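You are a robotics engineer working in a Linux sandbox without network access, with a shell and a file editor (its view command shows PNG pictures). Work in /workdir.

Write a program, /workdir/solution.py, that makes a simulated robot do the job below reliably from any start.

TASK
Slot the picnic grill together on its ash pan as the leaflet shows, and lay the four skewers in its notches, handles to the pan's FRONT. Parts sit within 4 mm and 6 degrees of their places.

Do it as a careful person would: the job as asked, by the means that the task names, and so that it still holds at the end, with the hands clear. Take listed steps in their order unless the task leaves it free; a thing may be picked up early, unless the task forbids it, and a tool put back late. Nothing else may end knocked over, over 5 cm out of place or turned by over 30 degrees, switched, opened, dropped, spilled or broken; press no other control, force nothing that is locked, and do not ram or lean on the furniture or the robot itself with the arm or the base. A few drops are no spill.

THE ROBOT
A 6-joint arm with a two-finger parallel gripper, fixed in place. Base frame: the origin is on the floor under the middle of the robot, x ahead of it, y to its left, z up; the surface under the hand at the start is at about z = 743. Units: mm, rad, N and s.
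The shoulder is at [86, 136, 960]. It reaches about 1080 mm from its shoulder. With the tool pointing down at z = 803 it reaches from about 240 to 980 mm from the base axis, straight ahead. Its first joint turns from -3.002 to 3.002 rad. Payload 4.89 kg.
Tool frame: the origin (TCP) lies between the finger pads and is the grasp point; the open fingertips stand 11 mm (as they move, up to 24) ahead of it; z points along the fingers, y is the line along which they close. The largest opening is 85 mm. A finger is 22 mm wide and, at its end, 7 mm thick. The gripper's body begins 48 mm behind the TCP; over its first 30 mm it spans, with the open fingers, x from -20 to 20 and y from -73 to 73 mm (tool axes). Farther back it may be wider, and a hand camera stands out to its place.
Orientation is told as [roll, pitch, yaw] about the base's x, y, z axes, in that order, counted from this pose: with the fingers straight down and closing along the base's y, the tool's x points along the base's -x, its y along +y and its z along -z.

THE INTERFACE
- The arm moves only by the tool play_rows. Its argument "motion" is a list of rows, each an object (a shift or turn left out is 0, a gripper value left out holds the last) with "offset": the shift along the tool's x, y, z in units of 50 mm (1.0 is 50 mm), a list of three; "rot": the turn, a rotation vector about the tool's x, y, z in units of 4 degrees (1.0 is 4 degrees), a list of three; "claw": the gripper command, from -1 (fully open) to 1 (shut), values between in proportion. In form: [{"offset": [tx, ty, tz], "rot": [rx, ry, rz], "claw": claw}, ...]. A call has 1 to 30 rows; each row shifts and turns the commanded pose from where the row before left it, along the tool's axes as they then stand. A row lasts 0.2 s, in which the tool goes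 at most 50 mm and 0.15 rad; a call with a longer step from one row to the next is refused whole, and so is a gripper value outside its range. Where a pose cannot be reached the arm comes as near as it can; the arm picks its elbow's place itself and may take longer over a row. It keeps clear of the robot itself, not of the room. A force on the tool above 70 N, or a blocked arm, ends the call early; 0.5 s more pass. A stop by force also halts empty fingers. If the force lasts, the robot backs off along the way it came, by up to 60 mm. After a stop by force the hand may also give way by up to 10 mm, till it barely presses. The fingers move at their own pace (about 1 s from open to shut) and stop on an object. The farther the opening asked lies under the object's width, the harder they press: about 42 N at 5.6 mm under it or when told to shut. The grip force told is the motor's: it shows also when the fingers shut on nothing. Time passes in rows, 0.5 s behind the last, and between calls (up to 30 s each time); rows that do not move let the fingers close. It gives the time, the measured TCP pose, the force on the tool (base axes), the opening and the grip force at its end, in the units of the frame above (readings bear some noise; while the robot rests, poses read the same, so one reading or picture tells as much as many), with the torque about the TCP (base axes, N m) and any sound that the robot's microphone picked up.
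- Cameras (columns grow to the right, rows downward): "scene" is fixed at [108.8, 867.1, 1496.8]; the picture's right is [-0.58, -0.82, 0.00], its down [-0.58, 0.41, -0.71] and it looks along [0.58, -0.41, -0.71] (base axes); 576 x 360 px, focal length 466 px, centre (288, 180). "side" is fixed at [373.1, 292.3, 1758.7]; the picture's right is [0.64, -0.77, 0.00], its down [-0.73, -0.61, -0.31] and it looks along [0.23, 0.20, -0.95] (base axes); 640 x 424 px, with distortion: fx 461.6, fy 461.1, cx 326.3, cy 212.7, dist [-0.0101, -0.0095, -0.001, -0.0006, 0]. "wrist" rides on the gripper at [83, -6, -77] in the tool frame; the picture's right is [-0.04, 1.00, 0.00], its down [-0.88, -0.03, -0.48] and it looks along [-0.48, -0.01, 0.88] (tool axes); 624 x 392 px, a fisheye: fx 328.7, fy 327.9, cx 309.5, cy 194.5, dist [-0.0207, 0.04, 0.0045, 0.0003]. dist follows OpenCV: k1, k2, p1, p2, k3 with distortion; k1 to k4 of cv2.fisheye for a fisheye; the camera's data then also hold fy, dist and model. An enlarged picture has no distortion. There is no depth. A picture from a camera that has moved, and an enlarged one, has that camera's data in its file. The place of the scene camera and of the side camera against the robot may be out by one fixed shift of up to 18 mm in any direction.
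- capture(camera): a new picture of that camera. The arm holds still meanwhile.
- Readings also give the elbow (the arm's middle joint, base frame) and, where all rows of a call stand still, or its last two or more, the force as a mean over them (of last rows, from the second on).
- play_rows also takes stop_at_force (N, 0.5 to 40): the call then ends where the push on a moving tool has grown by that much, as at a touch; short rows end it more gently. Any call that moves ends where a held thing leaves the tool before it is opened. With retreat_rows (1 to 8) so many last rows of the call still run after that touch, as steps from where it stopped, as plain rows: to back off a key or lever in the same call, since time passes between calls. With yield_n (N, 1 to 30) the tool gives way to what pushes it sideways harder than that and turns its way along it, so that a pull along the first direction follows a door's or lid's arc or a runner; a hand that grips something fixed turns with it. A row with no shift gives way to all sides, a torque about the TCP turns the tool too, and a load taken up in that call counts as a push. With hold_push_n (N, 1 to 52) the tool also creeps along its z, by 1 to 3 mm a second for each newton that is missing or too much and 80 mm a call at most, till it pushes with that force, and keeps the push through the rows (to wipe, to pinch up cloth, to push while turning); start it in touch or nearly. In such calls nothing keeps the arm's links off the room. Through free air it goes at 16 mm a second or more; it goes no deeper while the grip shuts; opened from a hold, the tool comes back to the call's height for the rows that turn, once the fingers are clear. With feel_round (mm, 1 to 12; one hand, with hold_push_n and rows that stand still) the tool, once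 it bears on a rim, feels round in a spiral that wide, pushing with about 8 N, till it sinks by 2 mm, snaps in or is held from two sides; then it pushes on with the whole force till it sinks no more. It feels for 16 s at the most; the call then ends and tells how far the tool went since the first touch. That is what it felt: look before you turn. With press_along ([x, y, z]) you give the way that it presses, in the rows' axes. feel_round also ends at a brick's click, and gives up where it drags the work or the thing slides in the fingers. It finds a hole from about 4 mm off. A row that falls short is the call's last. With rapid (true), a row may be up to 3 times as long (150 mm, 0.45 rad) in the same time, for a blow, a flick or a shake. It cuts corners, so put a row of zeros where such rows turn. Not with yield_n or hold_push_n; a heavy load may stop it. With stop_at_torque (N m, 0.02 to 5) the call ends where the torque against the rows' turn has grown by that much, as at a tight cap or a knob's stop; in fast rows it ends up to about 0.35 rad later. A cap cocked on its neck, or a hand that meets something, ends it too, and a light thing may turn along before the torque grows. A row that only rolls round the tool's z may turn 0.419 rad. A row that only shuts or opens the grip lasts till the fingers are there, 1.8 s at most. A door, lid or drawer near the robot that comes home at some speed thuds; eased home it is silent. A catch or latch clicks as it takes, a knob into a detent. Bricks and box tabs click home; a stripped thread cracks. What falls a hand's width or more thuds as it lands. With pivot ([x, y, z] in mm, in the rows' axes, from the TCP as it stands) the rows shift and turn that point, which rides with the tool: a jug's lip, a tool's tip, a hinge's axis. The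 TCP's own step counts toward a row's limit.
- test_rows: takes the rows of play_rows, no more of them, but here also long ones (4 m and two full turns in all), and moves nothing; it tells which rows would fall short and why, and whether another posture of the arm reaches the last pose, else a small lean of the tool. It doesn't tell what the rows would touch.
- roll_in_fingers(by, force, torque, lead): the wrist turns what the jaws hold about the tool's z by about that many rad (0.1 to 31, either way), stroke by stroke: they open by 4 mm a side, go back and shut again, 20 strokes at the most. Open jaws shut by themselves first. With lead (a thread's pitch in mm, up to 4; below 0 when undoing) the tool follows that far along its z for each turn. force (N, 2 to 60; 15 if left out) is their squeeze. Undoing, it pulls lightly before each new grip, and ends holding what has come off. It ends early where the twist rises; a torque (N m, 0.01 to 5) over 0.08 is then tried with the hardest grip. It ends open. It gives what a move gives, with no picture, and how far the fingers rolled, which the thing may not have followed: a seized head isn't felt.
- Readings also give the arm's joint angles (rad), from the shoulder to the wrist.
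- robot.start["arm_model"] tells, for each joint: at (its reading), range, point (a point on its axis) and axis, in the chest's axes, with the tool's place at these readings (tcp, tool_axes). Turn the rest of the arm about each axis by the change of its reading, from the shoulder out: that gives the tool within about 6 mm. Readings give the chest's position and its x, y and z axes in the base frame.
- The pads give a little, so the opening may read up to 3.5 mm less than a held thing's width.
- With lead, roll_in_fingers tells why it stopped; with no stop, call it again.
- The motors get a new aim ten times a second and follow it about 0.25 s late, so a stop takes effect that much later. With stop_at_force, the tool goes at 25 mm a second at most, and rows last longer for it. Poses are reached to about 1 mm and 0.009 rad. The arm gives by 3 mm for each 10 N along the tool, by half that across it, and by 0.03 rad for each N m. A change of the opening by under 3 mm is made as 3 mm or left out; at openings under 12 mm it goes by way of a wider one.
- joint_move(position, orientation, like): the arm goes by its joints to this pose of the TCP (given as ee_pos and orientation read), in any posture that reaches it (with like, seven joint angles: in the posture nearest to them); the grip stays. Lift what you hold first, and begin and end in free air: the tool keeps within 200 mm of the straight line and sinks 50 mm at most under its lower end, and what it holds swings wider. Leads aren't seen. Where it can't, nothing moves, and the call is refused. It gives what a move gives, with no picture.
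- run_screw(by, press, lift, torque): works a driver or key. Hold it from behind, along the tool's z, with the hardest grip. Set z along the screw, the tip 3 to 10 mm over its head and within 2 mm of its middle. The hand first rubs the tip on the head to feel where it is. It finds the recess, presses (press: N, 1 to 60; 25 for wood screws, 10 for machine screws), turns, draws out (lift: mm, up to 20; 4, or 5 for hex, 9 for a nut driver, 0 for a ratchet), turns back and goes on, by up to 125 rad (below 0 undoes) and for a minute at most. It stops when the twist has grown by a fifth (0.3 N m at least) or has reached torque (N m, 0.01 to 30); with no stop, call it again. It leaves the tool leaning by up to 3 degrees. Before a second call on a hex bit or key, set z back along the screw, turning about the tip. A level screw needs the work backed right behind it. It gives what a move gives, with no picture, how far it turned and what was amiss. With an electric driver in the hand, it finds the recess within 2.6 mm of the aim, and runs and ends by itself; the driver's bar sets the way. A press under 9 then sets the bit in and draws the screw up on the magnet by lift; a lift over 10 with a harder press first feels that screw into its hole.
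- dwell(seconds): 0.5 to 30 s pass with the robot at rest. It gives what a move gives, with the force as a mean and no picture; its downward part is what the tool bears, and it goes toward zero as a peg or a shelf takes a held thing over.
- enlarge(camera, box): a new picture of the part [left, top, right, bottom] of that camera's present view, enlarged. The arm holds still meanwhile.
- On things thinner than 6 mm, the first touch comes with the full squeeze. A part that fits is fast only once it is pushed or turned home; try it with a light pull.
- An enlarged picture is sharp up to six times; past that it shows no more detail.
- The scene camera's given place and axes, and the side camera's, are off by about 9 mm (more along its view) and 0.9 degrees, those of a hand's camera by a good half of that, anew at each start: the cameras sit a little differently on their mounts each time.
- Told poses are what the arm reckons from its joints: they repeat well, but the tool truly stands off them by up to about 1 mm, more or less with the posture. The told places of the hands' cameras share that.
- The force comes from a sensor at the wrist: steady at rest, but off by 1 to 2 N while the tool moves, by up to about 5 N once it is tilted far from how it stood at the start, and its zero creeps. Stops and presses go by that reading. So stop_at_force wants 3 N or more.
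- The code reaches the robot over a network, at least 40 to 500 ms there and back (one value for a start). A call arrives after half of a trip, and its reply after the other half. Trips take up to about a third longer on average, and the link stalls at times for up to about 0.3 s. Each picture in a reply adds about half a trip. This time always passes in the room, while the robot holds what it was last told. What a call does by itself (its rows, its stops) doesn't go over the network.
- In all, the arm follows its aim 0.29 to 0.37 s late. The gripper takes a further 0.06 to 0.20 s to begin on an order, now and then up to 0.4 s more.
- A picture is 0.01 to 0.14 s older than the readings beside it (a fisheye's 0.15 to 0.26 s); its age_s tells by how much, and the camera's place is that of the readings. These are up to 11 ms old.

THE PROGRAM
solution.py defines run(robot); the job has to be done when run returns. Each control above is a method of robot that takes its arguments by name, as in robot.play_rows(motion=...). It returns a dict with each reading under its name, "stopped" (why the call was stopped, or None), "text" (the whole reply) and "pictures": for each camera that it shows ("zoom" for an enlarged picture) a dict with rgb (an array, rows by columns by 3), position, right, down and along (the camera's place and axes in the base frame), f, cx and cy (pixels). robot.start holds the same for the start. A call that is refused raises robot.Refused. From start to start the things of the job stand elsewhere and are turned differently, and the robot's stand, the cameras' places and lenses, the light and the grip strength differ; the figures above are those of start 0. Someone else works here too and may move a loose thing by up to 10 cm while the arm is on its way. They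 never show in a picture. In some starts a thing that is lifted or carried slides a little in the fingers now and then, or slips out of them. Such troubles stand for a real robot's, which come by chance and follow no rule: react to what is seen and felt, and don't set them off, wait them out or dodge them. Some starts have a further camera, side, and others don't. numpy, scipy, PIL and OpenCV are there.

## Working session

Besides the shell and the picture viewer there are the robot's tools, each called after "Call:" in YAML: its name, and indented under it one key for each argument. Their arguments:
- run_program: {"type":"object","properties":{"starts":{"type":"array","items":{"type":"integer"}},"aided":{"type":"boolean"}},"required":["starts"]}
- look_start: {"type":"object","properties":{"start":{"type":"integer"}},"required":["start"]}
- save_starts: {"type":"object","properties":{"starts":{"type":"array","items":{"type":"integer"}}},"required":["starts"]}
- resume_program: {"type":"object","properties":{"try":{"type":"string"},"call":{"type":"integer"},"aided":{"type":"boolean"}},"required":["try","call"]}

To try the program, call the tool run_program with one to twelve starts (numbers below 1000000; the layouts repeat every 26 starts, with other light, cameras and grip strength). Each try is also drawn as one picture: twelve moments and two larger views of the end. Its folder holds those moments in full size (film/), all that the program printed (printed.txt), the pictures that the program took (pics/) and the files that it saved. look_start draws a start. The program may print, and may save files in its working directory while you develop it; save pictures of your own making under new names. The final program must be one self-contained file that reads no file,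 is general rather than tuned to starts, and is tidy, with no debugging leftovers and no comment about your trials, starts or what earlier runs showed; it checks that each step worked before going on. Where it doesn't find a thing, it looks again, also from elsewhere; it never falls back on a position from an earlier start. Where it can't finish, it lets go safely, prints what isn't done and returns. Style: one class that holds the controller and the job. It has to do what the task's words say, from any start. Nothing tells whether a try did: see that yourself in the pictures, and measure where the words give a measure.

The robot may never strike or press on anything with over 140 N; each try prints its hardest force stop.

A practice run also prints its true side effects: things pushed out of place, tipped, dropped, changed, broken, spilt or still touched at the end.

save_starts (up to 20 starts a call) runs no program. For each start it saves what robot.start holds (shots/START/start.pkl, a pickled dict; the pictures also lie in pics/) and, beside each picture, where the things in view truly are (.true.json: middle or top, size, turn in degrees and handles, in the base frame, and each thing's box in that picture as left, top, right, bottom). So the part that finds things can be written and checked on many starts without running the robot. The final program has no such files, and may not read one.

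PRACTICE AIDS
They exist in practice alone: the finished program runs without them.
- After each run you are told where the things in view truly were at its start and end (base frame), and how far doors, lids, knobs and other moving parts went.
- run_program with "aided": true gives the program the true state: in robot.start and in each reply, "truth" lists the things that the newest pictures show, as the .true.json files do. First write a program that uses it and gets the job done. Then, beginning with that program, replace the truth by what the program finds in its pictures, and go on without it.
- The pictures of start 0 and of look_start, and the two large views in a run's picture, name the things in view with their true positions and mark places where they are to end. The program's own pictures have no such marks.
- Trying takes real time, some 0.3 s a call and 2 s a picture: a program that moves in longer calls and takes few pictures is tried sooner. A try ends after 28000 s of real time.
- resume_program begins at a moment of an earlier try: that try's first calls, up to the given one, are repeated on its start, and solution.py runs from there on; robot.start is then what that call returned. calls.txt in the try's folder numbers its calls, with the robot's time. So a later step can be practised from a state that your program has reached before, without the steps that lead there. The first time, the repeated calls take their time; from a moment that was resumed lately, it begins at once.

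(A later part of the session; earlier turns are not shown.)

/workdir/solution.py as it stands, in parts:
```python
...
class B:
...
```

View /workdir/pics/a.png

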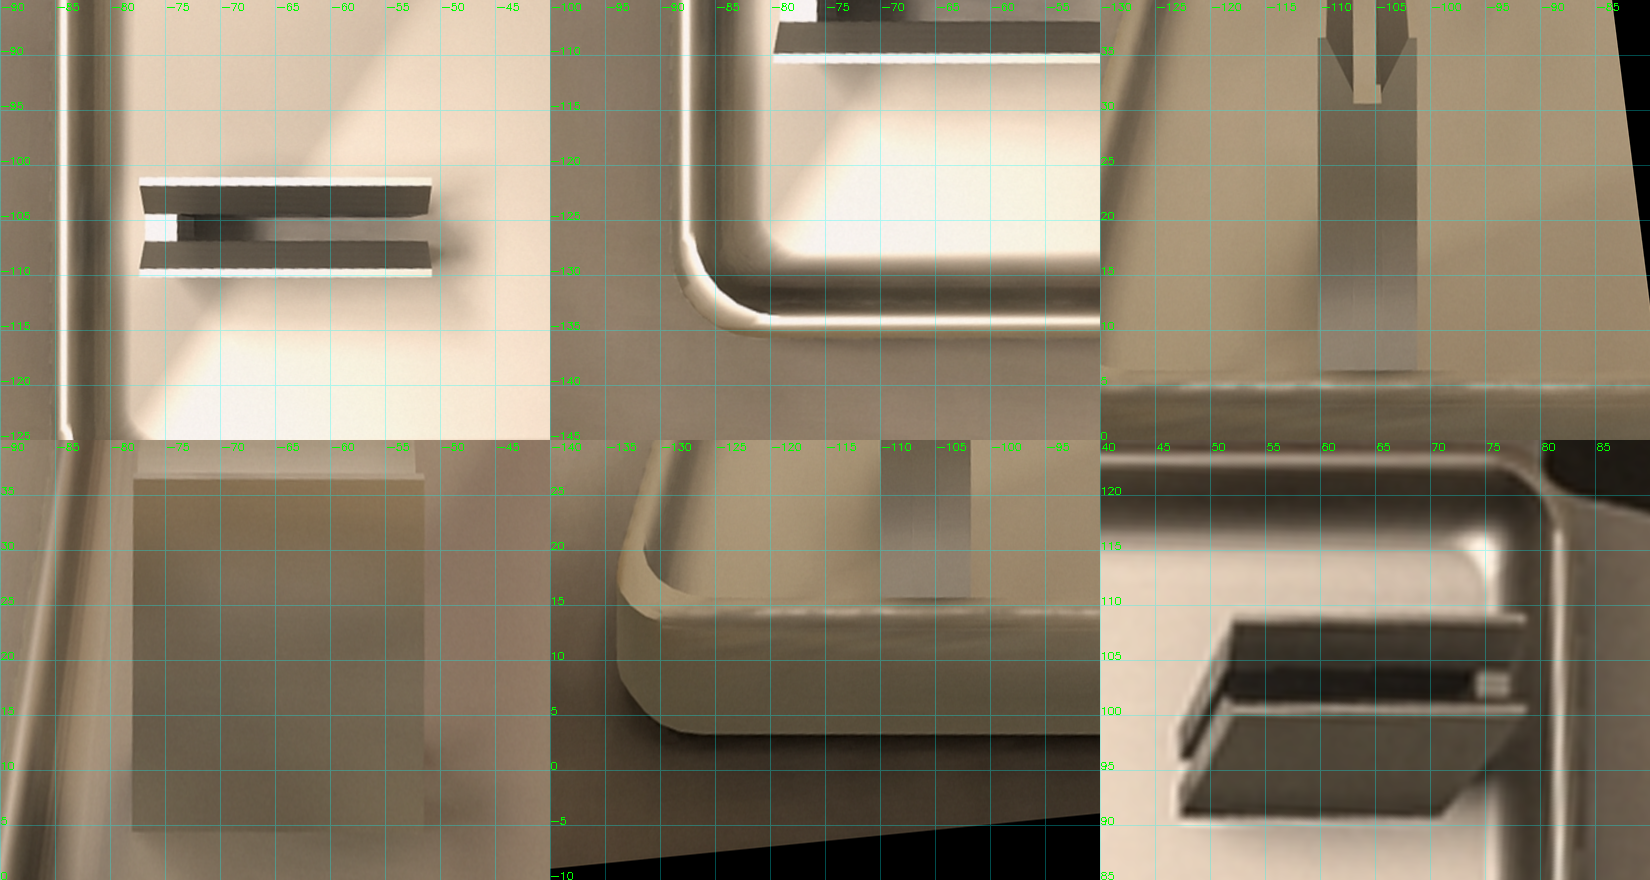

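```bash
mkdir -p /workdir/src && cd /workdir && cat > src/a_head.py <<'E'
"""Slots the picnic grill together on its ash pan and lays the four skewers in its notches."""
from itertools import product
from types import SimpleNamespace

import cv2
import numpy as np
from scipy.ndimage import gaussian_filter1d
from scipy.spatial.transform import Rotation

X, Y, Z = np.eye(3)
DOWN = np.diag([-1.0, 1.0, -1.0])


def unit(v):
    return v / (np.linalg.norm(v, axis=-1, keepdims=True) + 1e-12)


def turn(vector):
    return Rotation.from_rotvec(vector).as_matrix()


def frame(R=np.eye(3), p=(0, 0, 0)):
    T = np.eye(4)
    T[:3, :3], T[:3, 3] = R, p
    return T


def inv(T):
    return frame(T[:3, :3].T, -T[:3, :3].T @ T[:3, 3])


def at(T, points):
    return np.asarray(points, float) @ T[:3, :3].T + T[:3, 3]


def shifted(T, by):
    return frame(T[:3, :3], T[:3, 3] + by)


def angle(A, B):
    return float(np.arccos(np.clip((np.trace(A[:3, :3].T @ B[:3, :3]) - 1) / 2, -1, 1)))

E
cat > src/c_arm.py <<'E'

class Grill:
    """The controller of the arm and the job itself."""

    def __init__(self, robot):
        self.robot = robot
        self.read(robot.start)
        self.aim = self.tool.copy()
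        self.lens = robot.start["pictures"]["wrist"]
        self.mount = inv(self.tool) @ camera_frame(self.lens)
        self.mount_error = np.eye(4)
        self.scale = 1.0
        self.table = 743.0
        model = robot.start["arm_model"]
        points = np.array(model["point"])
        self.shoulder = points[0] + robot.start["chest position"]
        self.hand_length = np.linalg.norm(np.array(model["tcp"]) - points[6]) + abs((points[6] - points[5]) @ model["axis"][6])
        self.wrist_length = abs((points[6] - points[5]) @ model["axis"][5])
        self.arm_offset = (points[6] - points[0]) @ model["axis"][1]
        self.arm_length = sum(np.linalg.norm(np.cross(points[b] - points[a], model["axis"][1])) for a, b in ((1, 3), (3, 4)))
        self.roll_range = model["range"][6][1]

    # ------------------------------------------------------------------ the arm

    def read(self, reply):
        self.reply = reply
        self.tool = frame(Rotation.from_euler("xyz", reply["orientation"]).as_matrix() @ DOWN, reply["ee_pos"])
        self.width = reply["width"]
        self.force = np.array(reply.get("mean force", reply["wrist_force"]))
        return reply

    def wrist(self, p, z):
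        """For a TCP and a finger direction: the reach left over, and the tool's x at zero roll."""
        w = p - self.hand_length * z - self.shoulder
        swing = np.arctan2(w[1], w[0]) - np.arcsin(min(1.0, self.arm_offset / np.hypot(w[0], w[1])))
        across = np.array([-np.sin(swing), np.cos(swing), 0.0])
        out = unit(np.array([-z[2] * across[1], z[2] * across[0], z[0] * across[1] - z[1] * across[0]]))
        stretch = np.linalg.norm(w - self.wrist_length * out - self.arm_offset * across)
        return min(self.arm_length - stretch, np.hypot(w[0], w[1]) - 260), -out

    def posture(self, T):
        """The reach left over at this tool pose, and the angle of the last joint."""
        spare, x = self.wrist(T[:3, 3], T[:3, 2])
        return spare, np.arctan2(-x @ T[:3, 1], x @ T[:3, 0])

    def reachable(self, *poses, spare=6.0):
        return all(left > spare and abs(roll) < self.roll_range - 0.03 for left, roll in map(self.posture, poses))

    def play(self, poses, opening=None, **options):
        """Sends the tool through these poses. Tells whether it got through unstopped."""
        for first in range(0, len(poses), 30):
            part, rows, start = poses[first:first + 30], [], self.aim
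            for before, pose in zip([start] + part, part):
                step = inv(before) @ pose
                rows.append({"offset": (step[:3, 3] / 50).tolist(),
                             "rot": (Rotation.from_matrix(step[:3, :3]).as_rotvec(degrees=True) / 4).tolist()})
            if opening is not None:
                rows[0]["claw"] = float(np.clip(1 - 2 * opening / 85, -1, 1))
            reply = self.read(self.robot.play_rows(motion=rows, **options))
            self.aim = part[-1]
            if reply["stopped"]:
                self.aim = self.tool.copy()
                if "row's line" in reply["stopped"]:
                    way = unit(part[-1][:3, 3] - start[:3, 3])
                    self.aim = shifted(part[-1], way * (way @ (self.tool - part[-1])[:3, 3]))
                return False
            if "short" in reply["text"] or np.linalg.norm((self.aim - self.tool)[:3, 3]) > 15:
                print('SHORT', reply["text"], (self.aim - self.tool)[:3, 3])  #D
                self.aim = self.tool.copy()
                return False
        return True

    def line(self, goal, step=25.0, opening=None, rest=1, **options):
        """Moves straight to a nearby pose."""
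        start = self.aim
        way = (goal - start)[:3, 3]
        twist = Rotation.from_matrix(start[:3, :3].T @ goal[:3, :3]).as_rotvec()
        n = int(max(np.linalg.norm(way) / step, np.linalg.norm(twist) / 0.1)) + 1
        poses = [frame(start[:3, :3] @ turn(twist * i / n), start[:3, 3] + way * i / n) for i in range(1, n + 1)]
        return self.play(poses + [poses[-1]] * rest, opening, **options)

    def travel(self, goal, height=0.0, opening=None):
        """Moves through free air, crossing at no less than this height, the way round that the last joint allows."""
        start = self.aim
        a, b = start[:3, 3], goal[:3, 3]
        rolls = self.posture(start)[1], self.posture(goal)[1]
        up, over = (np.array([p[0], p[1], max(p[2], height)]) for p in (a, b))
        path = [start]
        for p, q, u, v in ((a, up, 0, 0), (up, over, 0, 1), (over, b, 1, 1)):
            n = int(max(np.linalg.norm(q - p) / 5, (v - u) * (abs(rolls[1] - rolls[0]) + angle(start, goal)) / 0.02)) + 1
            for t in np.arange(1, n + 1) / n:
                share, point = u + t * (v - u), p + t * (q - p)
                z = unit((1 - share) * start[:3, 2] + share * goal[:3, 2])
                for _ in range(4):
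                    spare, x = self.wrist(point, z)
                    outward = (point - self.hand_length * z - self.shoulder) * [1, 1, 0]
                    if spare >= 5 or np.linalg.norm(outward) < 400:
                        break
                    point = point - unit(outward) * (5.1 - spare)
                x = turn(z * ((1 - share) * rolls[0] + share * rolls[1])) @ x
                path.append(frame(np.stack([x, np.cross(z, x), z], 1), point))
        path.append(goal)
        poses = [start]
        for pose, following in zip(path, path[1:]):
            if np.linalg.norm((following - poses[-1])[:3, 3]) > 45 or angle(following, poses[-1]) > 0.14:
                poses.append(pose)
        return self.play(poses[1:] + [goal] * 2, opening)

    def fingers(self, opening):
        self.play([self.aim], opening)

    def weigh(self):
        self.read(self.robot.dwell(seconds=0.5))
        return -self.force[2]

    # ------------------------------------------------------------------ the camera

    def shoot(self, points=None):
        """A picture from the hand: the whole view, or enlarged round these points."""
        if points is None:
            reply = self.robot.capture(camera="wrist")
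        else:
            height, width = self.lens["rgb"].shape[:2]
            uv = pixels(self.lens, at(inv(self.tool @ self.mount @ self.mount_error), points))
            low = np.clip(uv.min(0) - 15, 0, [width - 80, height - 80])
            high = np.clip(uv.max(0) + 15, low + 80, [width, height])
            reply = self.robot.enlarge(camera="wrist", box=[int(v) for v in (*low, *high)])
        picture = next(iter(reply["pictures"].values()))
        view = SimpleNamespace(lens=picture, told=camera_frame(picture), tool=self.tool, width=self.width, maps={})
        self.record(view, reply)  #D
        return view

    def stand(self, eye, target, floor):
        """A tool pose that puts the camera at the eye, or as near as may be, looking at the target."""
        eye = np.array(eye, float)
        sight = unit(self.mount[:3, :3] @ [0, -0.1, 1])
        roll_now = self.posture(self.aim)[1]
        for _ in range(30):
            R = Rotation.align_vectors([unit(target - eye)], [sight])[0].as_matrix()
            options = []
            for spin in np.radians(np.arange(0, 360, 10)):
                axes = R @ turn(sight * spin)
                pose = frame(axes, eye - axes @ self.mount[:3, 3])
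                lean = np.arccos(-axes[2, 2])
                if lean < 1.0 and self.reachable(pose, spare=15) and at(pose, HAND)[:, 2].min() > floor:
                    options.append((2 * lean ** 2 + 0.4 * abs(self.posture(pose)[1] - roll_now), pose))
            if options:
                return min(options, key=lambda option: option[0])[1]
            easy = self.shoulder + 520 * unit((target - self.shoulder) * [1, 1, 0]) + 200 * Z
            eye += 20 * unit(easy - eye)
        raise RuntimeError("no place to look from")

    def view_from(self, eye, points, floor=150.0, whole=False):
        """Takes the camera to the eye, the hand staying this far over the table, and pictures the points."""
        points = np.atleast_2d(points)
        pose = self.stand(eye, (points.min(0) + points.max(0)) / 2, self.table + floor)
        self.travel(pose, self.table + floor + 45, opening=None if self.held else 85)
        return self.shoot(None if whole else points)
E
cat > src/aided.py <<'E'

    held=None; tag=''; count=0
    def record(self, view, reply):
        import pickle
        self.note(reply); self.count+=1
        pickle.dump(dict(vars(view),truth=reply.get('truth'),tag=self.tag,t=self.reply['t']),open(f'v{self.count:03d}_{self.tag}.pkl','wb'))
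    def note(self,reply):
        if reply.get('truth'): self.truth=reply['truth']
    def true(self,kind):
        name={'pan':'ash pan','end':'end plate','side':'side plate','grate':'grate','skewer':'flat skewer'}[kind]; out=[]
        for t in self.truth:
            if name in t['name']:
                R=turn(Z*np.radians(t['yaw']+(90 if kind in('pan','skewer') else 0)))
                out.append((frame(R,t['centre']-R@np.array({'pan':(0,0,18),'end':(0,-6.5,60),'side':(0,0,35),'grate':(0,0,15),'skewer':(0,0,0)}[kind])*self.scale*[1,0,1]),t['tilt']))
        return out
    def near(self,kind,T):
        l=self.true(kind)
        return min(l,key=lambda a:np.linalg.norm((a[0]-T)[:3,3])) if l else (T,-1)
    def box(self,T,h): return at(T,np.array(list(product(*h)))*self.scale)
    def inhand(self,kind,G,n):
        self.tag=kind+'_'+n; v=self.shoot() if n!='zoom' else self.shoot(at(self.tool,[[0,-40,20],[110,40,0]]))
        T,tilt=self.near(kind,self.tool@inv(G)); D=G@inv(self.tool)@T
        print('  ',n,'t',self.reply['t'],'inhand',D[:3,3].round(1),'yaw',np.degrees(np.arctan2(D[1,0],D[0,0])).round(1),'tilt',tilt,'w',self.width,self.force,self.reply['moment'])
    def job(self):
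        self.note(self.robot.start)
        self.travel(shifted(self.aim,[0,0,1120-self.aim[2,3]]))
        self.tag='over'; allt={}
        for b in np.radians([55,28,0]):
            d=np.array([np.cos(b),np.sin(b),0]); self.view_from(d*480+Z*1230,d*660+Z*743,whole=True)
            for t in self.truth: allt[(t['name'],*np.round(np.array(t['centre'])))]=t
        self.truth=list(allt.values())
        p=[t for t in self.truth if 'ash pan' in t['name']][0]; s=self.scale=p['size'][0]/270; self.table=p['foot_top_z'][0]
        W={k:[a[0] for a in self.true(k)] for k in('pan','end','side','grate','skewer')}
        for k in W: W[k]=[a for i,a in enumerate(W[k]) if all(np.linalg.norm((a-b)[:3,3])>8 for b in W[k][:i])]
        g=W['grate'][0]; d=unit((g[:3,3]-self.shoulder)*[1,1,0]); n=np.cross(Z,d); self.tag='cal'
        for e in (-130*d+330*Z,-130*n+190*Z,30*d+250*Z,130*n+190*Z):
            self.view_from(g[:3,3]+e,self.box(g,[(-115,115),(-78,78),(0,)]),floor=70)
        pan=W['pan'][0]; self.tag='pan'; PB=[(-100,100),(-145,145),(0,30)]
        self.view_from(at(pan,[-30,0,310]),self.box(pan,PB))
        self.tag='front'; self.view_from(at(pan,[-260,0,190]),self.box(pan,[(-90,),(-70,70),(0,14)]),floor=80)
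        self.tag='rack'; c=np.mean([T[:3,3] for T in W['end']+W['side']],0); C=frame(p=c)
        for e in ([-60,-200,330],[-220,-20,330],[-20,60,380]): self.view_from(c+e,self.box(C,[(-150,150),(-150,150),(0,120)]))
        F=frame(turn(Z*np.pi)); Q=turn(Z*np.pi/2)
        ends=sorted(W['end'],key=lambda T:-T[1,3]); k=1 if ends[0][0,0]>0 else -1
        E={1:frame(p=np.array([0,105,4])*s),-1:F@frame(p=np.array([0,105,4])*s)}
        todo=[('end',ends[0],[E[k]]),('end',ends[1],[E[-k]])]
        todo+=[('side',T,[frame(Q,np.array([x,0,54])*s)@f for f in(np.eye(4),F)]) for T,x in zip(sorted(W['side'],key=lambda T:T[1,3]),(68,-68))]
        todo+=[('grate',g,[frame(Q,np.array([0,0,58])*s)@f for f in(np.eye(4),F)])]
        todo+=[('skewer',T,[frame(p=np.array([-22,y,116])*s)]) for T,y in zip(sorted(W['skewer'],key=lambda T:(T[0,0]>0,-T[1,3])),(72,24,-24,-72))]
        BX={'end':[(-90,90),(-10,10),(0,125)],'side':[(-125,125),(-10,10),(0,75)],'grate':[(-105,105),(-68,68),(0,)],'skewer':[(-130,130),(-15,15),(0,)]}
        for kind,T,seats in todo:
            self.tag=kind+'_pre'
            m=at(T,np.mean([np.array(list(product(*BX[kind])))],1)[0]); yy=T[:3,1]*np.sign(T[1,1])
            for e in (-110*yy+240*Z-40*X,40*yy+260*Z-40*X): self.view_from(m+e,self.box(T,BX[kind]))
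            T2,tilt=self.near(kind,T); print(kind,'t',self.reply['t'],'moved',(T2-T)[:3,3].round(),'tilt',tilt); T=T2
            if kind=='end': T=T@frame(p=Z*60*s)@frame(turn(X*np.radians(tilt)))@frame(p=-Z*60*s)
            opts=[]
            for seat,sp,b,x in product(seats,(0,np.pi),np.radians([0,10,-10,20,-20,30,-30,40,-40,50,-50]) if kind in('end','side') else [0],(0,20,-20,40,-40,55,-55,70,-70) if kind in('end','side') else [0]):
                G=frame(turn(Y*b)@turn(Z*sp)@DOWN,{'end':[x,0,120*s-12],'side':[x,0,70*s-12],'grate':[0,0,2*s+28],'skewer':[-85*s,0,17]}[kind])
                if kind in('end','side') and self.box(inv(G),[(-85,85),(0,),(120,)] if kind=='end' else [(-122,122),(0,),(70,)])[:,2].min()<-44: continue
                if self.reachable(T@G,shifted(T@G,Z*35),pan@seat@G,shifted(pan@seat@G,Z*70)): opts.append((abs(b)+abs(x)/50+.05*abs(self.posture(pan@seat@G)[1]),G,seat))
            if not opts: print('NO GRASP'); continue
            _,G,seat=min(opts,key=lambda o:o[0]); P=T@G; print('  grasp',G[:3,3].round(),P[:3,2].round(2))
            self.travel(P@frame(p=-Z*50),self.table+190,opening=24); self.tag=kind+'_hover'; self.shoot()
            T2,tilt=self.near(kind,T)
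            if np.linalg.norm((T2-T)[:3,3])>8:
                print('  MOVED at hover',(T2-T)[:3,3].round(),tilt); T=T2; P=T@G; self.travel(P@frame(p=-Z*50),self.table+190)
            ok=self.line(P,stop_at_force=8); w0=self.weigh(); self.fingers(0); print('  grip',ok,self.width,self.reply['gripper_force'],self.force); self.held=1
            self.inhand(kind,G,'grip')
            self.line(shifted(self.aim,T[:3,2]*35),step=12); print('  weight',round(self.weigh()-w0,2))
            H=self.table+150+max(G[2,3],30)
            hov=pan@seat@G; hov=shifted(hov,Z*(95 if kind!='skewer' else 45)-pan[:3,1]*(seat[1,3]*.6 if kind=='end' else 0))
            self.travel(hov,H); self.inhand(kind,G,'carry'); p2=self.near('pan',pan)[0]; print('  pan moved',(p2-pan)[:3,3].round()); pan=p2; self.inhand(kind,G,'zoom')
            if self.width<1: print('LOST'); self.held=None; continue
            S=pan@seat@G; up={'end':42,'side':80,'grate':76,'skewer':20}[kind]
            for dx,dy in ((0,0),(2,0),(-2,0),(0,2),(0,-2)):
                self.line(shifted(S,[dx,dy,up])); ok=self.line(shifted(S,[dx,dy,-6 if kind!='skewer' else 0]),step=5,stop_at_force=8)
                left=self.tool[2,3]-S[2,3]; print('  down',ok,round(left,1),self.force,self.reply['moment'],self.width,(self.tool-self.aim)[:3,3].round(1))
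                if left<8: break
            self.inhand(kind,G,'seated')
            self.fingers(24); self.held=None; self.line(self.aim@frame(p=-Z*50)); self.tag=kind+'_post'
            self.view_from(at(pan,[-130,0,370]),self.box(pan,[(-100,100),(-135,135),(0,124)]))
            T2,tilt=self.near(kind,pan@seat); pan=self.near('pan',pan)[0]; print('  result',(inv(pan@seat)@T2)[:3,3].round(1),tilt)

HAND=np.array([(x,y,z) for x in(-20,20) for y,z in((-50,24),(50,24),(-73,-48),(73,-48))]+[(110,y,-65) for y in(-30,30)])
def camera_frame(p):
    return frame(Rotation.from_matrix(np.stack([p['right'],p['down'],p['along']],1)).as_matrix(),p['position'])
def pixels(p,c):
    u=c[:,:2]/c[:,2:]
    if p.get('model')=='fisheye':
        r=np.linalg.norm(u,axis=1,keepdims=True)+1e-12; t=np.arctan(r); k=p['dist']
        u=u/r*t*(1+k[0]*t**2+k[1]*t**4+k[2]*t**6+k[3]*t**8)
    return u*[p['f'],p.get('fy',p['f'])]+[p['cx'],p['cy']]
def run(robot):
    f=robot.play_rows
    class W:
        def __getattr__(s,n): return getattr(robot,n)
        def play_rows(s,**k):
            o=f(**k)
            ex=[l for l in o['text'].split('\n') if l.split(':')[0] not in('t','ee_pos','orientation','wrist_force','moment','width','gripper_force','joint angles','elbow','chest position','chest axes','mean force',"joints allow a turn about the tool's z of") and "row's line" not in l]
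            if ex: print('   !!',o['t'],ex)
            return o
    Grill(W()).job()
E
cat src/a_head.py src/c_arm.py src/aided.py > solution.py
```

```text
(no output)
```

Call:
run_program:
  starts: [2]
  aided: true

```text
start 2: the program ran to its end; ended at 323 s after 223 calls; force stops 0; side effects: none; picture: runs/008_start2/film.png
truly, at the start (base frame, mm): steel ash pan middle [553.0, 339.0, 761.0], turned -84.0 degrees; black end plate middle [514.0, 738.0, 813.0], turned 4.0 degrees; red side plate middle [523.0, 609.0, 788.0], turned -176.0 degrees; black end plate middle [519.0, 672.0, 813.0], turned 4.0 degrees; red side plate middle [528.0, 543.0, 788.0], turned -176.0 degrees; fire grate middle [537.0, -42.0, 767.0], turned 174.0 degrees; flat skewer middle [557.0, 141.0, 767.0], turned -96.0 degrees; flat skewer middle [553.0, 108.0, 767.0], turned -96.0 degrees; flat skewer middle [550.0, 75.0, 767.0], turned -96.0 degrees; flat skewer middle [546.0, 42.0, 767.0], turned -96.0 degrees; plate rack middle [521.0, 645.0, 760.0], turned -86.0 degrees
truly, at the end (base frame, mm): steel ash pan middle [554.0, 340.0, 761.0], turned -84.0 degrees; black end plate middle [544.0, 439.0, 808.0], turned 6.0 degrees; red side plate middle [486.0, 332.0, 834.0], turned 96.0 degrees; black end plate middle [564.0, 240.0, 808.0], turned -174.0 degrees; red side plate middle [623.0, 347.0, 834.0], turned -84.0 degrees; fire grate middle [555.0, 340.0, 818.0], turned -84.0 degrees; flat skewer middle [525.0, 411.0, 861.0], turned -85.0 degrees; flat skewer middle [530.0, 362.0, 861.0], turned -84.0 degrees; flat skewer middle [535.0, 313.0, 861.0], turned -85.0 degrees; flat skewer middle [540.0, 265.0, 861.0], turned -85.0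 degrees; plate rack middle [521.0, 637.0, 760.0], turned -86.0 degrees; skewer board middle [544.0, 26.0, 755.0], turned -96.0 degrees; picnic grill leaflet middle [889.0, 321.0, 876.0], turned -78.0 degrees
 -0.16]
   grip t 223.9 inhand [-0.4  0.6  1.4] yaw 0.3 tilt 0 w 13.9 [ 0.36  0.17 -0.16] [-0.02, 0.08, 0.0]
  weight 0.97
   carry t 229.5 inhand [-0.8  0.7  1.8] yaw 0.3 tilt 0 w 13.9 [ 0.3  0.1 -1.3] [-0.03, 0.05, 0.0]
  pan moved [0. 0. 0.]
   zoom t 229.5 inhand [-0.9 -0.3  1.8] yaw 0.3 tilt 0 w 13.9 [ 0.3  0.1 -1.3] [-0.03, 0.05, 0.0]
  down True 0.0 [-0.2  0.1 -1.3] [-0.08, -0.02, 0.0] 13.9 [0.9 0.6 0. ]
   seated t 233.3 inhand [-0.2  0.5  1.9] yaw 0.3 tilt 0 w 13.9 [-0.2  0.1 -1.3] [-0.08, -0.02, 0.0]
  result [0.9 0.6 0.5] 0
skewer t 244.0 moved [0. 0. 0.] tilt 0
  grasp [-86.   0.  17.] [ 0.  0. -1.]
  grip True 13.9 43.1 [-0.43  0.29 -0.27]
   grip t 252.2 inhand [-0.2 -0.3  1.7] yaw -0.5 tilt 0 w 13.9 [-0.43  0.29 -0.27] [-0.06, -0.04, 0.02]
  weight 0.8
   carry t 257.8 inhand [-0.4  0.2  1.6] yaw 0.4 tilt 0 w 13.9 [-0.3  0.1 -0.4] [-0.03, -0.02, 0.01]
  pan moved [0. 0. 0.]
   zoom t 257.8 inhand [-0.4  0.2  1.6] yaw 0.4 tilt 0 w 13.9 [-0.3  0.1 -0.4] [-0.03, -0.02, 0.01]
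  down True 0.3 [-0.2  0.4 -0.8] [-0.06, 0.01, 0.0] 13.9 [0.9 0.2 0.3]
   seated t 261.7 inhand [-0.3  0.4  1.7] yaw 0.4 tilt 0 w 13.9 [-0.2  0.4 -0.8] [-0.06, 0.01, 0.0]
  result [0.8 0.  0.5] 0
skewer t 271.9 moved [0. 0. 0.] tilt 0
  grasp [-86.   0.  17.] [ 0.  0. -1.]
  grip True 13.9 43.5 [ 0.04  0.47 -0.25]
   grip t 279.9 inhand [0.4 0.5 1.4] yaw -0.6 tilt 0 w 13.9 [ 0.04  0.47 -0.25] [-0.08, 0.0, 0.02]
  weight 0.89
   carry t 285.7 inhand [-0.7  0.9  1.6] yaw 0.3 tilt 0 w 13.9 [ 0.   0.  -0.6] [-0.02, 0.02, 0.0]
  pan moved [0. 0. 0.]
   zoom t 285.7 inhand [-0.7  0.9  1.6] yaw 0.3 tilt 0 w 13.9 [ 0.   0.  -0.6] [-0.02, 0.02, 0.0]
  down True 0.7 [-0.3 -0.2 -0.7] [-0.02, -0.03, 0.01] 13.9 [ 0.4 -0.   0.7]
   seated t 289.5 inhand [0.1 1.  1. ] yaw 0.4 tilt 0 w 13.9 [-0.3 -0.2 -0.7] [-0.02, -0.03, 0.01]
  result [ 0.6 -0.5  0.5] 0
skewer t 299.8 moved [0. 0. 0.] tilt 0
  grasp [-86.   0.  17.] [ 0.  0. -1.]
  grip True 13.9 42.4 [-0.5   0.1  -0.18]
   grip t 308.0 inhand [0.1 0.5 1.5] yaw 0.3 tilt 0 w 13.9 [-0.5   0.1  -0.18] [0.0, -0.06, 0.01]
  weight 0.69
   carry t 313.4 inhand [0.3 0.2 2.1] yaw 0.2 tilt 0 w 13.9 [-0.1  0.6 -1. ] [-0.11, -0.01, 0.0]
  pan moved [0. 0. 0.]
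   zoom t 313.4 inhand [0.3 0.2 2.1] yaw 0.2 tilt 0 w 13.9 [-0.1  0.6 -1. ] [-0.11, -0.01, 0.0]
  down True 0.5 [-0.7 -0.1 -0.2] [-0.07, -0.09, 0.0] 13.9 [0.6 0.3 0.5]
   seated t 317.2 inhand [0.  1.1 1.7] yaw 0.3 tilt 0 w 13.9 [-0.7 -0.1 -0.2] [-0.07, -0.09, 0.0]
  result [ 0.6 -0.1  0.5] 0
```

```bash
cd /workdir; grep -vE "zoom|pan moved \[0. 0. 0" runs/008_start2/printed.txt | head -46 | cut -c1-150; du -sh runs/008_start2; df -h . | tail -1
```

```text
end t 45.2 moved [0. 0. 0.] tilt 1
  grasp [  0.   0. 110.] [-0.    0.02 -1.  ]
  grip True 2.0 37.1 [-0.55  4.62 -0.16]
   grip t 53.5 inhand [ 1.  -7.7 -0.8] yaw -0.0 tilt 2 w 2.0 [-0.55  4.62 -0.16] [0.2, 0.07, -0.01]
  weight 3.54
   carry t 59.9 inhand [ 1.6 -5.6 -0.9] yaw -0.0 tilt 0 w 2.0 [-0.2  0.4 -3.2] [-0.07, -0.02, 0.02]
  down False 1.1 [-0.1  0.6 -2.9] [-0.08, 0.04, 0.03] 2.0 [-0.8  0.3  0. ]
   seated t 65.0 inhand [ 1.3 -5.5 -0.8] yaw -0.0 tilt 0 w 2.0 [-0.1  0.6 -2.9] [-0.08, 0.04, 0.03]
  result [-0.3 -7.   0.3] 1
end t 76.5 moved [ 0. -4.  0.] tilt 2
  grasp [  0.   0. 110.] [-0.    0.03 -1.  ]
  grip True 2.0 37.2 [0.09 3.51 0.06]
   grip t 88.9 inhand [ 0.9 -8.7 -0.1] yaw 0.1 tilt 2 w 2.0 [0.09 3.51 0.06] [-0.12, -0.04, 0.05]
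  weight 3.52
   carry t 98.2 inhand [ 1.1 -7.5 -0.1] yaw -0.0 tilt 1 w 2.0 [ 0.   0.  -3.2] [-0.02, -0.01, 0.02]
  down False 1.6 [ 0.4 -0.7 -3.8] [-0.17, -0.07, -0.01] 2.0 [0.2 0.2 0. ]
   seated t 103.2 inhand [ 2.2 -7.5 -0.3] yaw -0.0 tilt 1 w 2.0 [ 0.4 -0.7 -3.8] [-0.17, -0.07, -0.01]
  result [-0.3 -7.   0.3] 1
side t 113.1 moved [ 0. -9.  0.] tilt 0
  grasp [ 0.  0. 59.] [ 0.  0. -1.]
  grip True 2.0 36.8 [ 0.03  0.45 -0.08]
   grip t 121.2 inhand [ 1.3 -0.1  0.8] yaw -0.0 tilt 0 w 2.0 [ 0.03  0.45 -0.08] [-0.07, -0.04, 0.03]
  weight 3.29
   carry t 128.0 inhand [ 0.7 -0.3  1. ] yaw 0.0 tilt 1 w 2.0 [ 0.   0.4 -2.9] [-0.07, -0.01, 0.0]
  down False -0.3 [-0.2  0.5 -2.6] [-0.1, -0.04, 0.01] 2.0 [0.1 1.2 0. ]
   seated t 134.2 inhand [ 0.7 -0.3  1.2] yaw 0.1 tilt 0 w 2.0 [-0.2  0.5 -2.6] [-0.1, -0.04, 0.01]
  result [0.3 0.3 0.9] 0
side t 145.5 moved [ 0. -9.  0.] tilt 0
  grasp [ 0.  0. 59.] [ 0.  0. -1.]
  grip True 2.0 37.4 [ 0.14 -0.68 -0.33]
   grip t 157.9 inhand [ 1.1 -0.9 -0.4] yaw 0.0 tilt 0 w 2.0 [ 0.14 -0.68 -0.33] [-0.11, 0.03, 0.02]
  weight 2.87
   carry t 164.6 inhand [ 1.   0.9 -0.4] yaw -0.0 tilt 1 w 2.0 [ 0.3  0.9 -3.6] [-0.13, 0.05, -0.01]
  down False 1.2 [-0.1  0.2 -2.8] [-0.09, -0.03, 0.0] 2.0 [0.1 0.5 0. ]
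   seated t 170.6 inhand [ 0.8 -0.  -0.3] yaw 0.2 tilt 0 w 2.0 [-0.1  0.2 -2.8] [-0.09, -0.03, 0.0]
  result [ 1.1 -0.8  0.9] 0
grate t 182.2 moved [0. 0. 0.] tilt 0
  grasp [ 0.  0. 30.] [ 0.  0. -1.]
  grip True 4.1 39.5 [0.21 0.45 0.43]
   grip t 190.7 inhand [ 0.5 -0.9 -1.1] yaw 0.2 tilt 0 w 4.1 [0.21 0.45 0.43] [-0.02, 0.0, 0.04]
  weight 4.53
   carry t 197.9 inhand [-0.1  0.1 -0.5] yaw 0.3 tilt 1 w 4.1 [ 0.1  0.2 -4.6] [-0.03, 0.0, -0.01]
  down False 2.3 [ 0.5  0.3 -2.1] [-0.03, 0.04, -0.01] 4.1 [1.1 0.2 0. ]
   seated t 203.8 inhand [ 0.4 -0.3 -1.1] yaw 0.3 tilt 0 w 4.1 [ 0.5  0.3 -2.1] [-0.03, 0.04, -0.01]
  result [0.1 1.  1.2] 0
skewer t 215.3 moved [0. 0. 0.] tilt 0
116M	runs/008_start2
/dev/vda        252G  1.8G   80G   3% /
```

Call:
run_program:
  starts: [0,1,3,4,7,12,13,14,18,19,21,23]
  aided: true

```text
start 0: the program ran to its end; ended at 306 s after 206 calls; force stops 0; side effects: mg skewer2 on the floor; mg right was pushed out of place; picture: runs/009_start0/film.png
truly, at the start (base frame, mm): steel ash pan middle [692.0, 452.0, 762.0], turned -81.0 degrees; black end plate middle [623.0, 859.0, 814.0], turned -173.0 degrees; red side plate middle [612.0, 725.0, 789.0], turned 162.0 degrees; black end plate middle [632.0, 791.0, 814.0], turned -173.0 degrees; red side plate middle [650.0, 654.0, 789.0], turned -173.0 degrees; fire grate middle [700.0, 70.0, 767.0], turned 5.0 degrees; flat skewer middle [637.0, 273.0, 748.0], turned -85.0 degrees; flat skewer middle [687.0, 212.0, 765.0], turned -85.0 degrees; flat skewer middle [690.0, 181.0, 765.0], turned -85.0 degrees; flat skewer middle [693.0, 149.0, 765.0], turned -85.0 degrees; skewer board middle [694.0, 134.0, 754.0], turned -85.0 degrees
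truly, at the end (base frame, mm): steel ash pan middle [455.0, 500.0, 762.0], turned -157.0 degrees; black end plate middle [355.0, 459.0, 795.0], turned 113.0 degrees; red side plate middle [419.0, 573.0, 821.0], turned -154.0 degrees; black end plate middle [638.0, 868.0, 771.0], turned -176.0 degrees; red side plate middle [481.0, 415.0, 832.0], turned -167.0 degrees; fire grate middle [677.0, 556.0, 842.0], turned 68.0 degrees; flat skewer middle [675.0, 719.0, 777.0], turned -127.0 degrees; flat skewer middle [383.0, 484.0, 865.0], turned -157.0 degrees; flat skewer middle [73.0, 902.0, 8.0], turned -146.0 degrees; flat skewer middle [386.0, 626.0, 745.0], turned 142.0 degrees; skewer board middle [615.0, 579.0, 838.0], turned -25.0 degrees; plate rack middle [645.0, 811.0, 760.0], turned -85.0 degrees
5 -0.2 -2.5] yaw 0.5 tilt 10 w 14.4 [-0.55  0.51  2.73] [0.11, -0.04, 0.03]
  weight 3.61
   carry t 211.6 inhand [ 0.2 -0.1 -3.3] yaw 0.7 tilt 9 w 14.4 [-0.4 -1.1 -0.9] [0.19, -0.06, 0.01]
  pan moved [0. 0. 0.]
   zoom t 211.6 inhand [ 0.2 -0.1 -3.3] yaw 0.7 tilt 9 w 14.4 [-0.4 -1.1 -0.9] [0.19, -0.06, 0.01]
  down True -4.3 [ 0.5  0.1 -0.1] [0.03, 0.07, 0.04] 14.4 [ 1.8  5.4 -4.3]
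   seated t 215.3 inhand [-0.9  1.1 17.2] yaw -2.4 tilt 18 w 14.4 [ 0.5  0.1 -0.1] [0.03, 0.07, 0.04]
  result [-61.7  47.4 -18.7] 23
skewer t 229.4 moved [-101.  388.   73.] tilt 27
  grasp [-89.   0.  17.] [ 0.  0. -1.]
  grip False 14.4 41.8 [0.05 0.4  2.57]
   grip t 238.1 inhand [ -8.8  19.4 -39.3] yaw -2.6 tilt 22 w 14.4 [0.05 0.4  2.57] [0.02, 0.02, 0.02]
  weight 3.97
   !! 246.9 ['stopped in row 27: the held thing left the tool; the commanded pose is now the measured one']
   carry t 246.9 inhand [-125.9   81.3  -63.2] yaw 155.3 tilt 22 w 0.0 [-0.5 -0.8 -1. ] [0.12, -0.07, 0.02]
  pan moved [0. 0. 0.]
   zoom t 246.9 inhand [-125.9   81.3  -63.2] yaw 155.3 tilt 22 w 0.0 [-0.5 -0.8 -1. ] [0.12, -0.07, 0.02]
LOST
skewer t 253.1 moved [-123.  430.   79.] tilt 22
  grasp [-89.   0.  17.] [ 0.  0. -1.]
  grip False 14.4 41.6 [ 0.23 -0.93  0.5 ]
   grip t 260.4 inhand [ -7.4  12.1 -35.1] yaw -5.8 tilt 22 w 14.4 [ 0.23 -0.93  0.5 ] [0.17, 0.04, 0.0]
  weight 1.93
   carry t 267.2 inhand [ 8.7  0.4 -9.3] yaw 1.8 tilt 29 w 14.4 [0.8 0.1 0.1] [-0.11, -0.02, 0.05]
  pan moved [0. 0. 0.]
   zoom t 267.2 inhand [ 8.7  0.4 -9.3] yaw 1.8 tilt 29 w 14.4 [0.8 0.1 0.1] [-0.11, -0.02, 0.05]
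  down True 1.6 [ 0.1 -0.1  4.6] [0.0, -0.17, 0.05] 14.4 [ 0.1 -0.6  1.6]
   seated t 270.9 inhand [ 1.2  0.4 32.4] yaw -14.2 tilt 40 w 14.4 [ 0.1 -0.1  4.6] [0.0, -0.17, 0.05]
   !! 274.2 ['heard: thud, thud']
  result [-120.7    9.  -110.7] 4
skewer t 282.6 moved [-127.  457.   80.] tilt 22
  grasp [-89.   0.  17.] [ 0.  0. -1.]
  grip False 14.4 41.8 [ 1.12 -0.46  0.47]
   grip t 290.4 inhand [  1.8   0.  -31.4] yaw 1.2 tilt 22 w 14.4 [ 1.12 -0.46  0.47] [0.04, -0.01, -0.02]
  weight 1.82
   carry t 296.9 inhand [ 7.   1.  -9.5] yaw 3.0 tilt 23 w 14.4 [-0.1 -0.1 -1.6] [0.05, 0.0, 0.0]
  pan moved [0. 0. 0.]
   zoom t 296.9 inhand [ 7.   1.  -9.5] yaw 3.0 tilt 23 w 14.4 [-0.1 -0.1 -1.6] [0.05, 0.0, 0.0]
  down True -0.6 [1.5 0.1 0.8] [-0.29, -0.15, 0.01] 14.4 [ 0.1 -0.2 -0.6]
   seated t 300.6 inhand [8.1 0.1 2. ] yaw -0.0 tilt 13 w 14.4 [1.5 0.1 0.8] [-0.29, -0.15, 0.01]
  result [9.7 2.9 0.3] 12

start 1: the program ran to its end; ended at 365 s after 241 calls; force stops 0; side effects: mg skewer0 on the floor; picture: runs/009_start1/film.png
truly, at the start (base frame, mm): steel ash pan middle [639.0, 414.0, 755.0], turned -84.0 degrees; black end plate middle [584.0, 855.0, 805.0], turned -1.0 degrees; red side plate middle [587.0, 736.0, 780.0], turned 19.0 degrees; black end plate middle [583.0, 791.0, 805.0], turned -1.0 degrees; red side plate middle [581.0, 666.0, 780.0], turned 179.0 degrees; fire grate middle [641.0, 51.0, 761.0], turned -178.0 degrees; flat skewer middle [635.0, 231.0, 762.0], turned -88.0 degrees; flat skewer middle [645.0, 199.0, 762.0], turned -88.0 degrees; flat skewer middle [637.0, 165.0, 762.0], turned -88.0 degrees; flat skewer middle [649.0, 138.0, 762.0], turned -89.0 degrees
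truly, at the end (base frame, mm): steel ash pan middle [661.0, 389.0, 755.0], turned -84.0 degrees; black end plate middle [643.0, 483.0, 813.0], turned 6.0 degrees; red side plate middle [595.0, 712.0, 771.0], turned 28.0 degrees; black end plate middle [742.0, 340.0, 757.0], turned -178.0 degrees; red side plate middle [732.0, 394.0, 842.0], turned -82.0 degrees; fire grate middle [659.0, 381.0, 799.0], turned -84.0 degrees; flat skewer middle [24.0, 297.0, 2.0], turned -91.0 degrees; flat skewer middle [537.0, 285.0, 749.0], turned -86.0 degrees; flat skewer middle [620.0, 307.0, 760.0], turned -92.0 degrees; flat skewer middle [647.0, 300.0, 756.0], turned -88.0 degrees; skewer board middle [639.0, 115.0, 749.0], turned -88.0 degrees; picnic grill leaflet middle [976.0, 489.0, 870.0], turned -96.0 degrees
41  0.69] [-0.03, 0.0, 0.0]
  weight 1.05
   carry t 269.6 inhand [ 1.2  0.2 -0.8] yaw 0.3 tilt 0 w 13.7 [ 0.1  0.  -0.2] [-0.01, 0.03, 0.0]
  pan moved [0. 0. 0.]
   zoom t 269.6 inhand [ 1.1 -0.8 -0.8] yaw 0.3 tilt 0 w 13.7 [ 0.1  0.  -0.2] [-0.01, 0.03, 0.0]
  down True 1.6 [ 0.3 -1.4  1.1] [0.02, -0.16, -0.23] 13.7 [-0.7 -0.6  1.6]
   seated t 273.5 inhand [ 0.4 -0.6 12.2] yaw 1.6 tilt 14 w 13.7 [ 0.3 -1.4  1.1] [0.02, -0.16, -0.23]
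   !! 276.8 ['heard: thud, thud']
  result [ -14.3 -258.9  -89.2] 0
skewer t 283.5 moved [ 0. -1.  0.] tilt 0
  grasp [-83.   0.  17.] [ 0.  0. -1.]
  grip True 13.7 28.1 [-0.09  0.93  0.31]
   grip t 292.3 inhand [ 0.8  0.6 -0.1] yaw 0.2 tilt 0 w 13.7 [-0.09  0.93  0.31] [-0.17, -0.03, 0.0]
  weight 0.58
   carry t 297.9 inhand [ 1.1  0.3 -0.4] yaw -0.0 tilt 0 w 13.7 [ 0.2  0.3 -0.1] [-0.04, 0.03, -0.01]
  pan moved [0. 0. 0.]
   zoom t 297.9 inhand [ 1.1  0.3 -0.4] yaw -0.0 tilt 0 w 13.7 [ 0.2  0.3 -0.1] [-0.04, 0.03, -0.01]
  down True 1.5 [0.3 0.1 1.4] [0.0, -0.24, 0.0] 13.7 [-0.4 -0.5  1.5]
   seated t 301.9 inhand [-0.7 -0.6 12.9] yaw 1.0 tilt 13 w 13.7 [0.3 0.1 1.4] [0.0, -0.24, 0.0]
  result [-112.6 -114.  -101.2] 21
skewer t 311.9 moved [ 1. -1.  0.] tilt 0
  grasp [-83.   0.  17.] [ 0.  0. -1.]
  grip False 13.7 28.0 [-0.52  0.19  0.81]
   grip t 320.7 inhand [ 1.5  0.3 -2.5] yaw -0.1 tilt 0 w 13.7 [-0.52  0.19  0.81] [-0.03, -0.07, 0.01]
  weight 1.17
   carry t 326.1 inhand [ 1.2 -0.4 -2.7] yaw -0.1 tilt 0 w 13.7 [0.5 0.2 0. ] [-0.05, 0.1, 0.01]
  pan moved [0. 0. 0.]
   zoom t 326.1 inhand [ 1.2 -0.4 -2.7] yaw -0.1 tilt 0 w 13.7 [0.5 0.2 0. ] [-0.05, 0.1, 0.01]
  down True 0.3 [0.4 0.5 1.7] [-0.07, -0.16, -0.03] 13.7 [-1.7 -0.5  0.3]
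   seated t 330.1 inhand [ 0.7  0.1 11.1] yaw -0.0 tilt 9 w 13.7 [0.4 0.5 1.7] [-0.07, -0.16, -0.03]
  result [ -4.3  -2.9 -45.2] 32
skewer t 340.5 moved [1. 0. 0.] tilt 0
  grasp [-83.   0.  17.] [ 0.  0. -1.]
  grip True 13.7 28.1 [-0.39  0.08  0.6 ]
   grip t 349.7 inhand [ 1.7 -0.1 -0.5] yaw -0.1 tilt 0 w 13.7 [-0.39  0.08  0.6 ] [0.0, -0.1, 0.01]
  weight 0.56
   carry t 354.9 inhand [ 2.  -0.3 -0.4] yaw -0.1 tilt 0 w 13.7 [-0.1  0.  -0.4] [0.0, -0.01, 0.01]
  pan moved [0. 0. 0.]
   zoom t 354.9 inhand [ 2.  -0.3 -0.4] yaw -0.1 tilt 0 w 13.7 [-0.1  0.  -0.4] [0.0, -0.01, 0.01]
  down True 0.4 [0.5 0.9 1.1] [-0.09, -0.15, 0.04] 13.7 [-1.3 -0.7  0.4]
   seated t 359.0 inhand [1.4 0.  8.1] yaw 0.9 tilt 10 w 13.7 [0.5 0.9 1.1] [-0.09, -0.15, 0.04]
  result [-27.8  -6.6 -91.2] 22

start 3: the program ran to its end; ended at 404 s after 233 calls; force stops 0; side effects: mg skewer0 on the floor; mg skewer1 on the floor; mg skewer3 on the floor; picture: runs/009_start3/film.png
truly, at the start (base frame, mm): steel ash pan middle [673.0, 334.0, 755.0], turned -87.0 degrees; black end plate middle [651.0, 707.0, 803.0], turned -1.0 degrees; red side plate middle [650.0, 587.0, 779.0], turned -1.0 degrees; black end plate middle [651.0, 646.0, 803.0], turned -1.0 degrees; red side plate middle [650.0, 506.0, 779.0], turned 5.0 degrees; fire grate middle [685.0, -64.0, 761.0], turned -177.0 degrees; flat skewer middle [651.0, 173.0, 742.0], turned 91.0 degrees; flat skewer middle [670.0, 93.0, 762.0], turned -90.0 degrees; flat skewer middle [695.0, 62.0, 762.0], turned -85.0 degrees; flat skewer middle [693.0, 25.0, 762.0], turned -87.0 degrees; skewer board middle [693.0, 9.0, 749.0], turned -87.0 degrees
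truly, at the end (base frame, mm): steel ash pan middle [671.0, 332.0, 755.0], turned -89.0 degrees; black end plate middle [669.0, 426.0, 798.0], turned 1.0 degrees; red side plate middle [606.0, 334.0, 849.0], turned -90.0 degrees; black end plate middle [675.0, 240.0, 810.0], turned -179.0 degrees; red side plate middle [654.0, 469.0, 750.0], turned 1.0 degrees; fire grate middle [673.0, 340.0, 791.0], turned -86.0 degrees; flat skewer middle [236.0, 389.0, 2.0], turned -84.0 degrees; flat skewer middle [257.0, 353.0, 2.0], turned -85.0 degrees; flat skewer middle [564.0, 311.0, 830.0], turned -90.0 degrees; flat skewer middle [219.0, 173.0, 2.0], turned -129.0 degrees; plate rack middle [649.0, 609.0, 753.0], turned -90.0 degrees; picnic grill leaflet middle [1005.0, 364.0, 870.0], turned -99.0 degrees; skewer board middle [693.0, 9.0, 749.0], turned -87.0 degrees
yaw 0.1 tilt 3 w 13.2 [0.2 0.2 0. ] [-0.03, 0.04, 0.01]
  pan moved [0. 0. 0.]
   zoom t 286.8 inhand [ 4.1 -0.  -4.8] yaw 0.1 tilt 3 w 13.2 [0.2 0.2 0. ] [-0.03, 0.04, 0.01]
  down True 6.1 [-1.2 -0.1  6.3] [-0.08, -0.13, -0.01] 13.2 [ 1.9 -4.   6.1]
   seated t 291.5 inhand [-8.6  1.  43.2] yaw -2.9 tilt 30 w 13.2 [-1.2 -0.1  6.3] [-0.08, -0.13, -0.01]
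   !! 296.2 ['heard: thud, thud']
  result [  16.7 -307.2  -85.9] 0
skewer t 304.5 moved [0. 0. 0.] tilt 0
  grasp [-81.   0.  17.] [ 0.  0. -1.]
  grip True 13.2 34.6 [0.32 0.43 0.6 ]
   grip t 316.9 inhand [-1.5 -0.3  1.1] yaw -0.8 tilt 0 w 13.2 [0.32 0.43 0.6 ] [-0.05, 0.02, 0.0]
  weight 1.19
   carry t 323.2 inhand [-1.4  0.4  1.4] yaw 0.0 tilt 0 w 13.2 [0. 0. 0.] [0.0, 0.01, 0.01]
  pan moved [0. 0. 0.]
   zoom t 323.2 inhand [-1.4  0.4  1.4] yaw 0.0 tilt 0 w 13.2 [0. 0. 0.] [0.0, 0.01, 0.01]
  down True 6.6 [-1.4  1.4  8.3] [-0.08, -0.22, 0.03] 12.7 [ 1.7 -4.   6.6]
   seated t 328.0 inhand [-13.    0.2  44.4] yaw -3.1 tilt 31 w 12.7 [-1.4  1.4  8.3] [-0.08, -0.22, 0.03]
  result [-69.7   2.8  -9.9] 56
skewer t 341.1 moved [0. 0. 0.] tilt 0
  grasp [-81.   0.  17.] [ 0.  0. -1.]
  grip True 13.2 34.5 [0.11 0.92 0.08]
   grip t 351.6 inhand [-0.5 -0.5  1.9] yaw 0.1 tilt 0 w 13.2 [0.11 0.92 0.08] [-0.1, -0.01, 0.0]
  weight 0.85
   carry t 358.0 inhand [-0.7 -0.2  2.6] yaw 0.1 tilt 0 w 13.2 [ 0.3  0.  -0.7] [-0.02, 0.04, 0.0]
  pan moved [0. 0. 0.]
   zoom t 358.0 inhand [-0.7 -0.2  2.6] yaw 0.1 tilt 0 w 13.2 [ 0.3  0.  -0.7] [-0.02, 0.04, 0.0]
   !! 362.6 ['heard: thud, thud']
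  down True 6.5 [-2.   0.8  7.6] [-0.03, -0.23, 0.04] 12.7 [ 1.8 -3.8  6.5]
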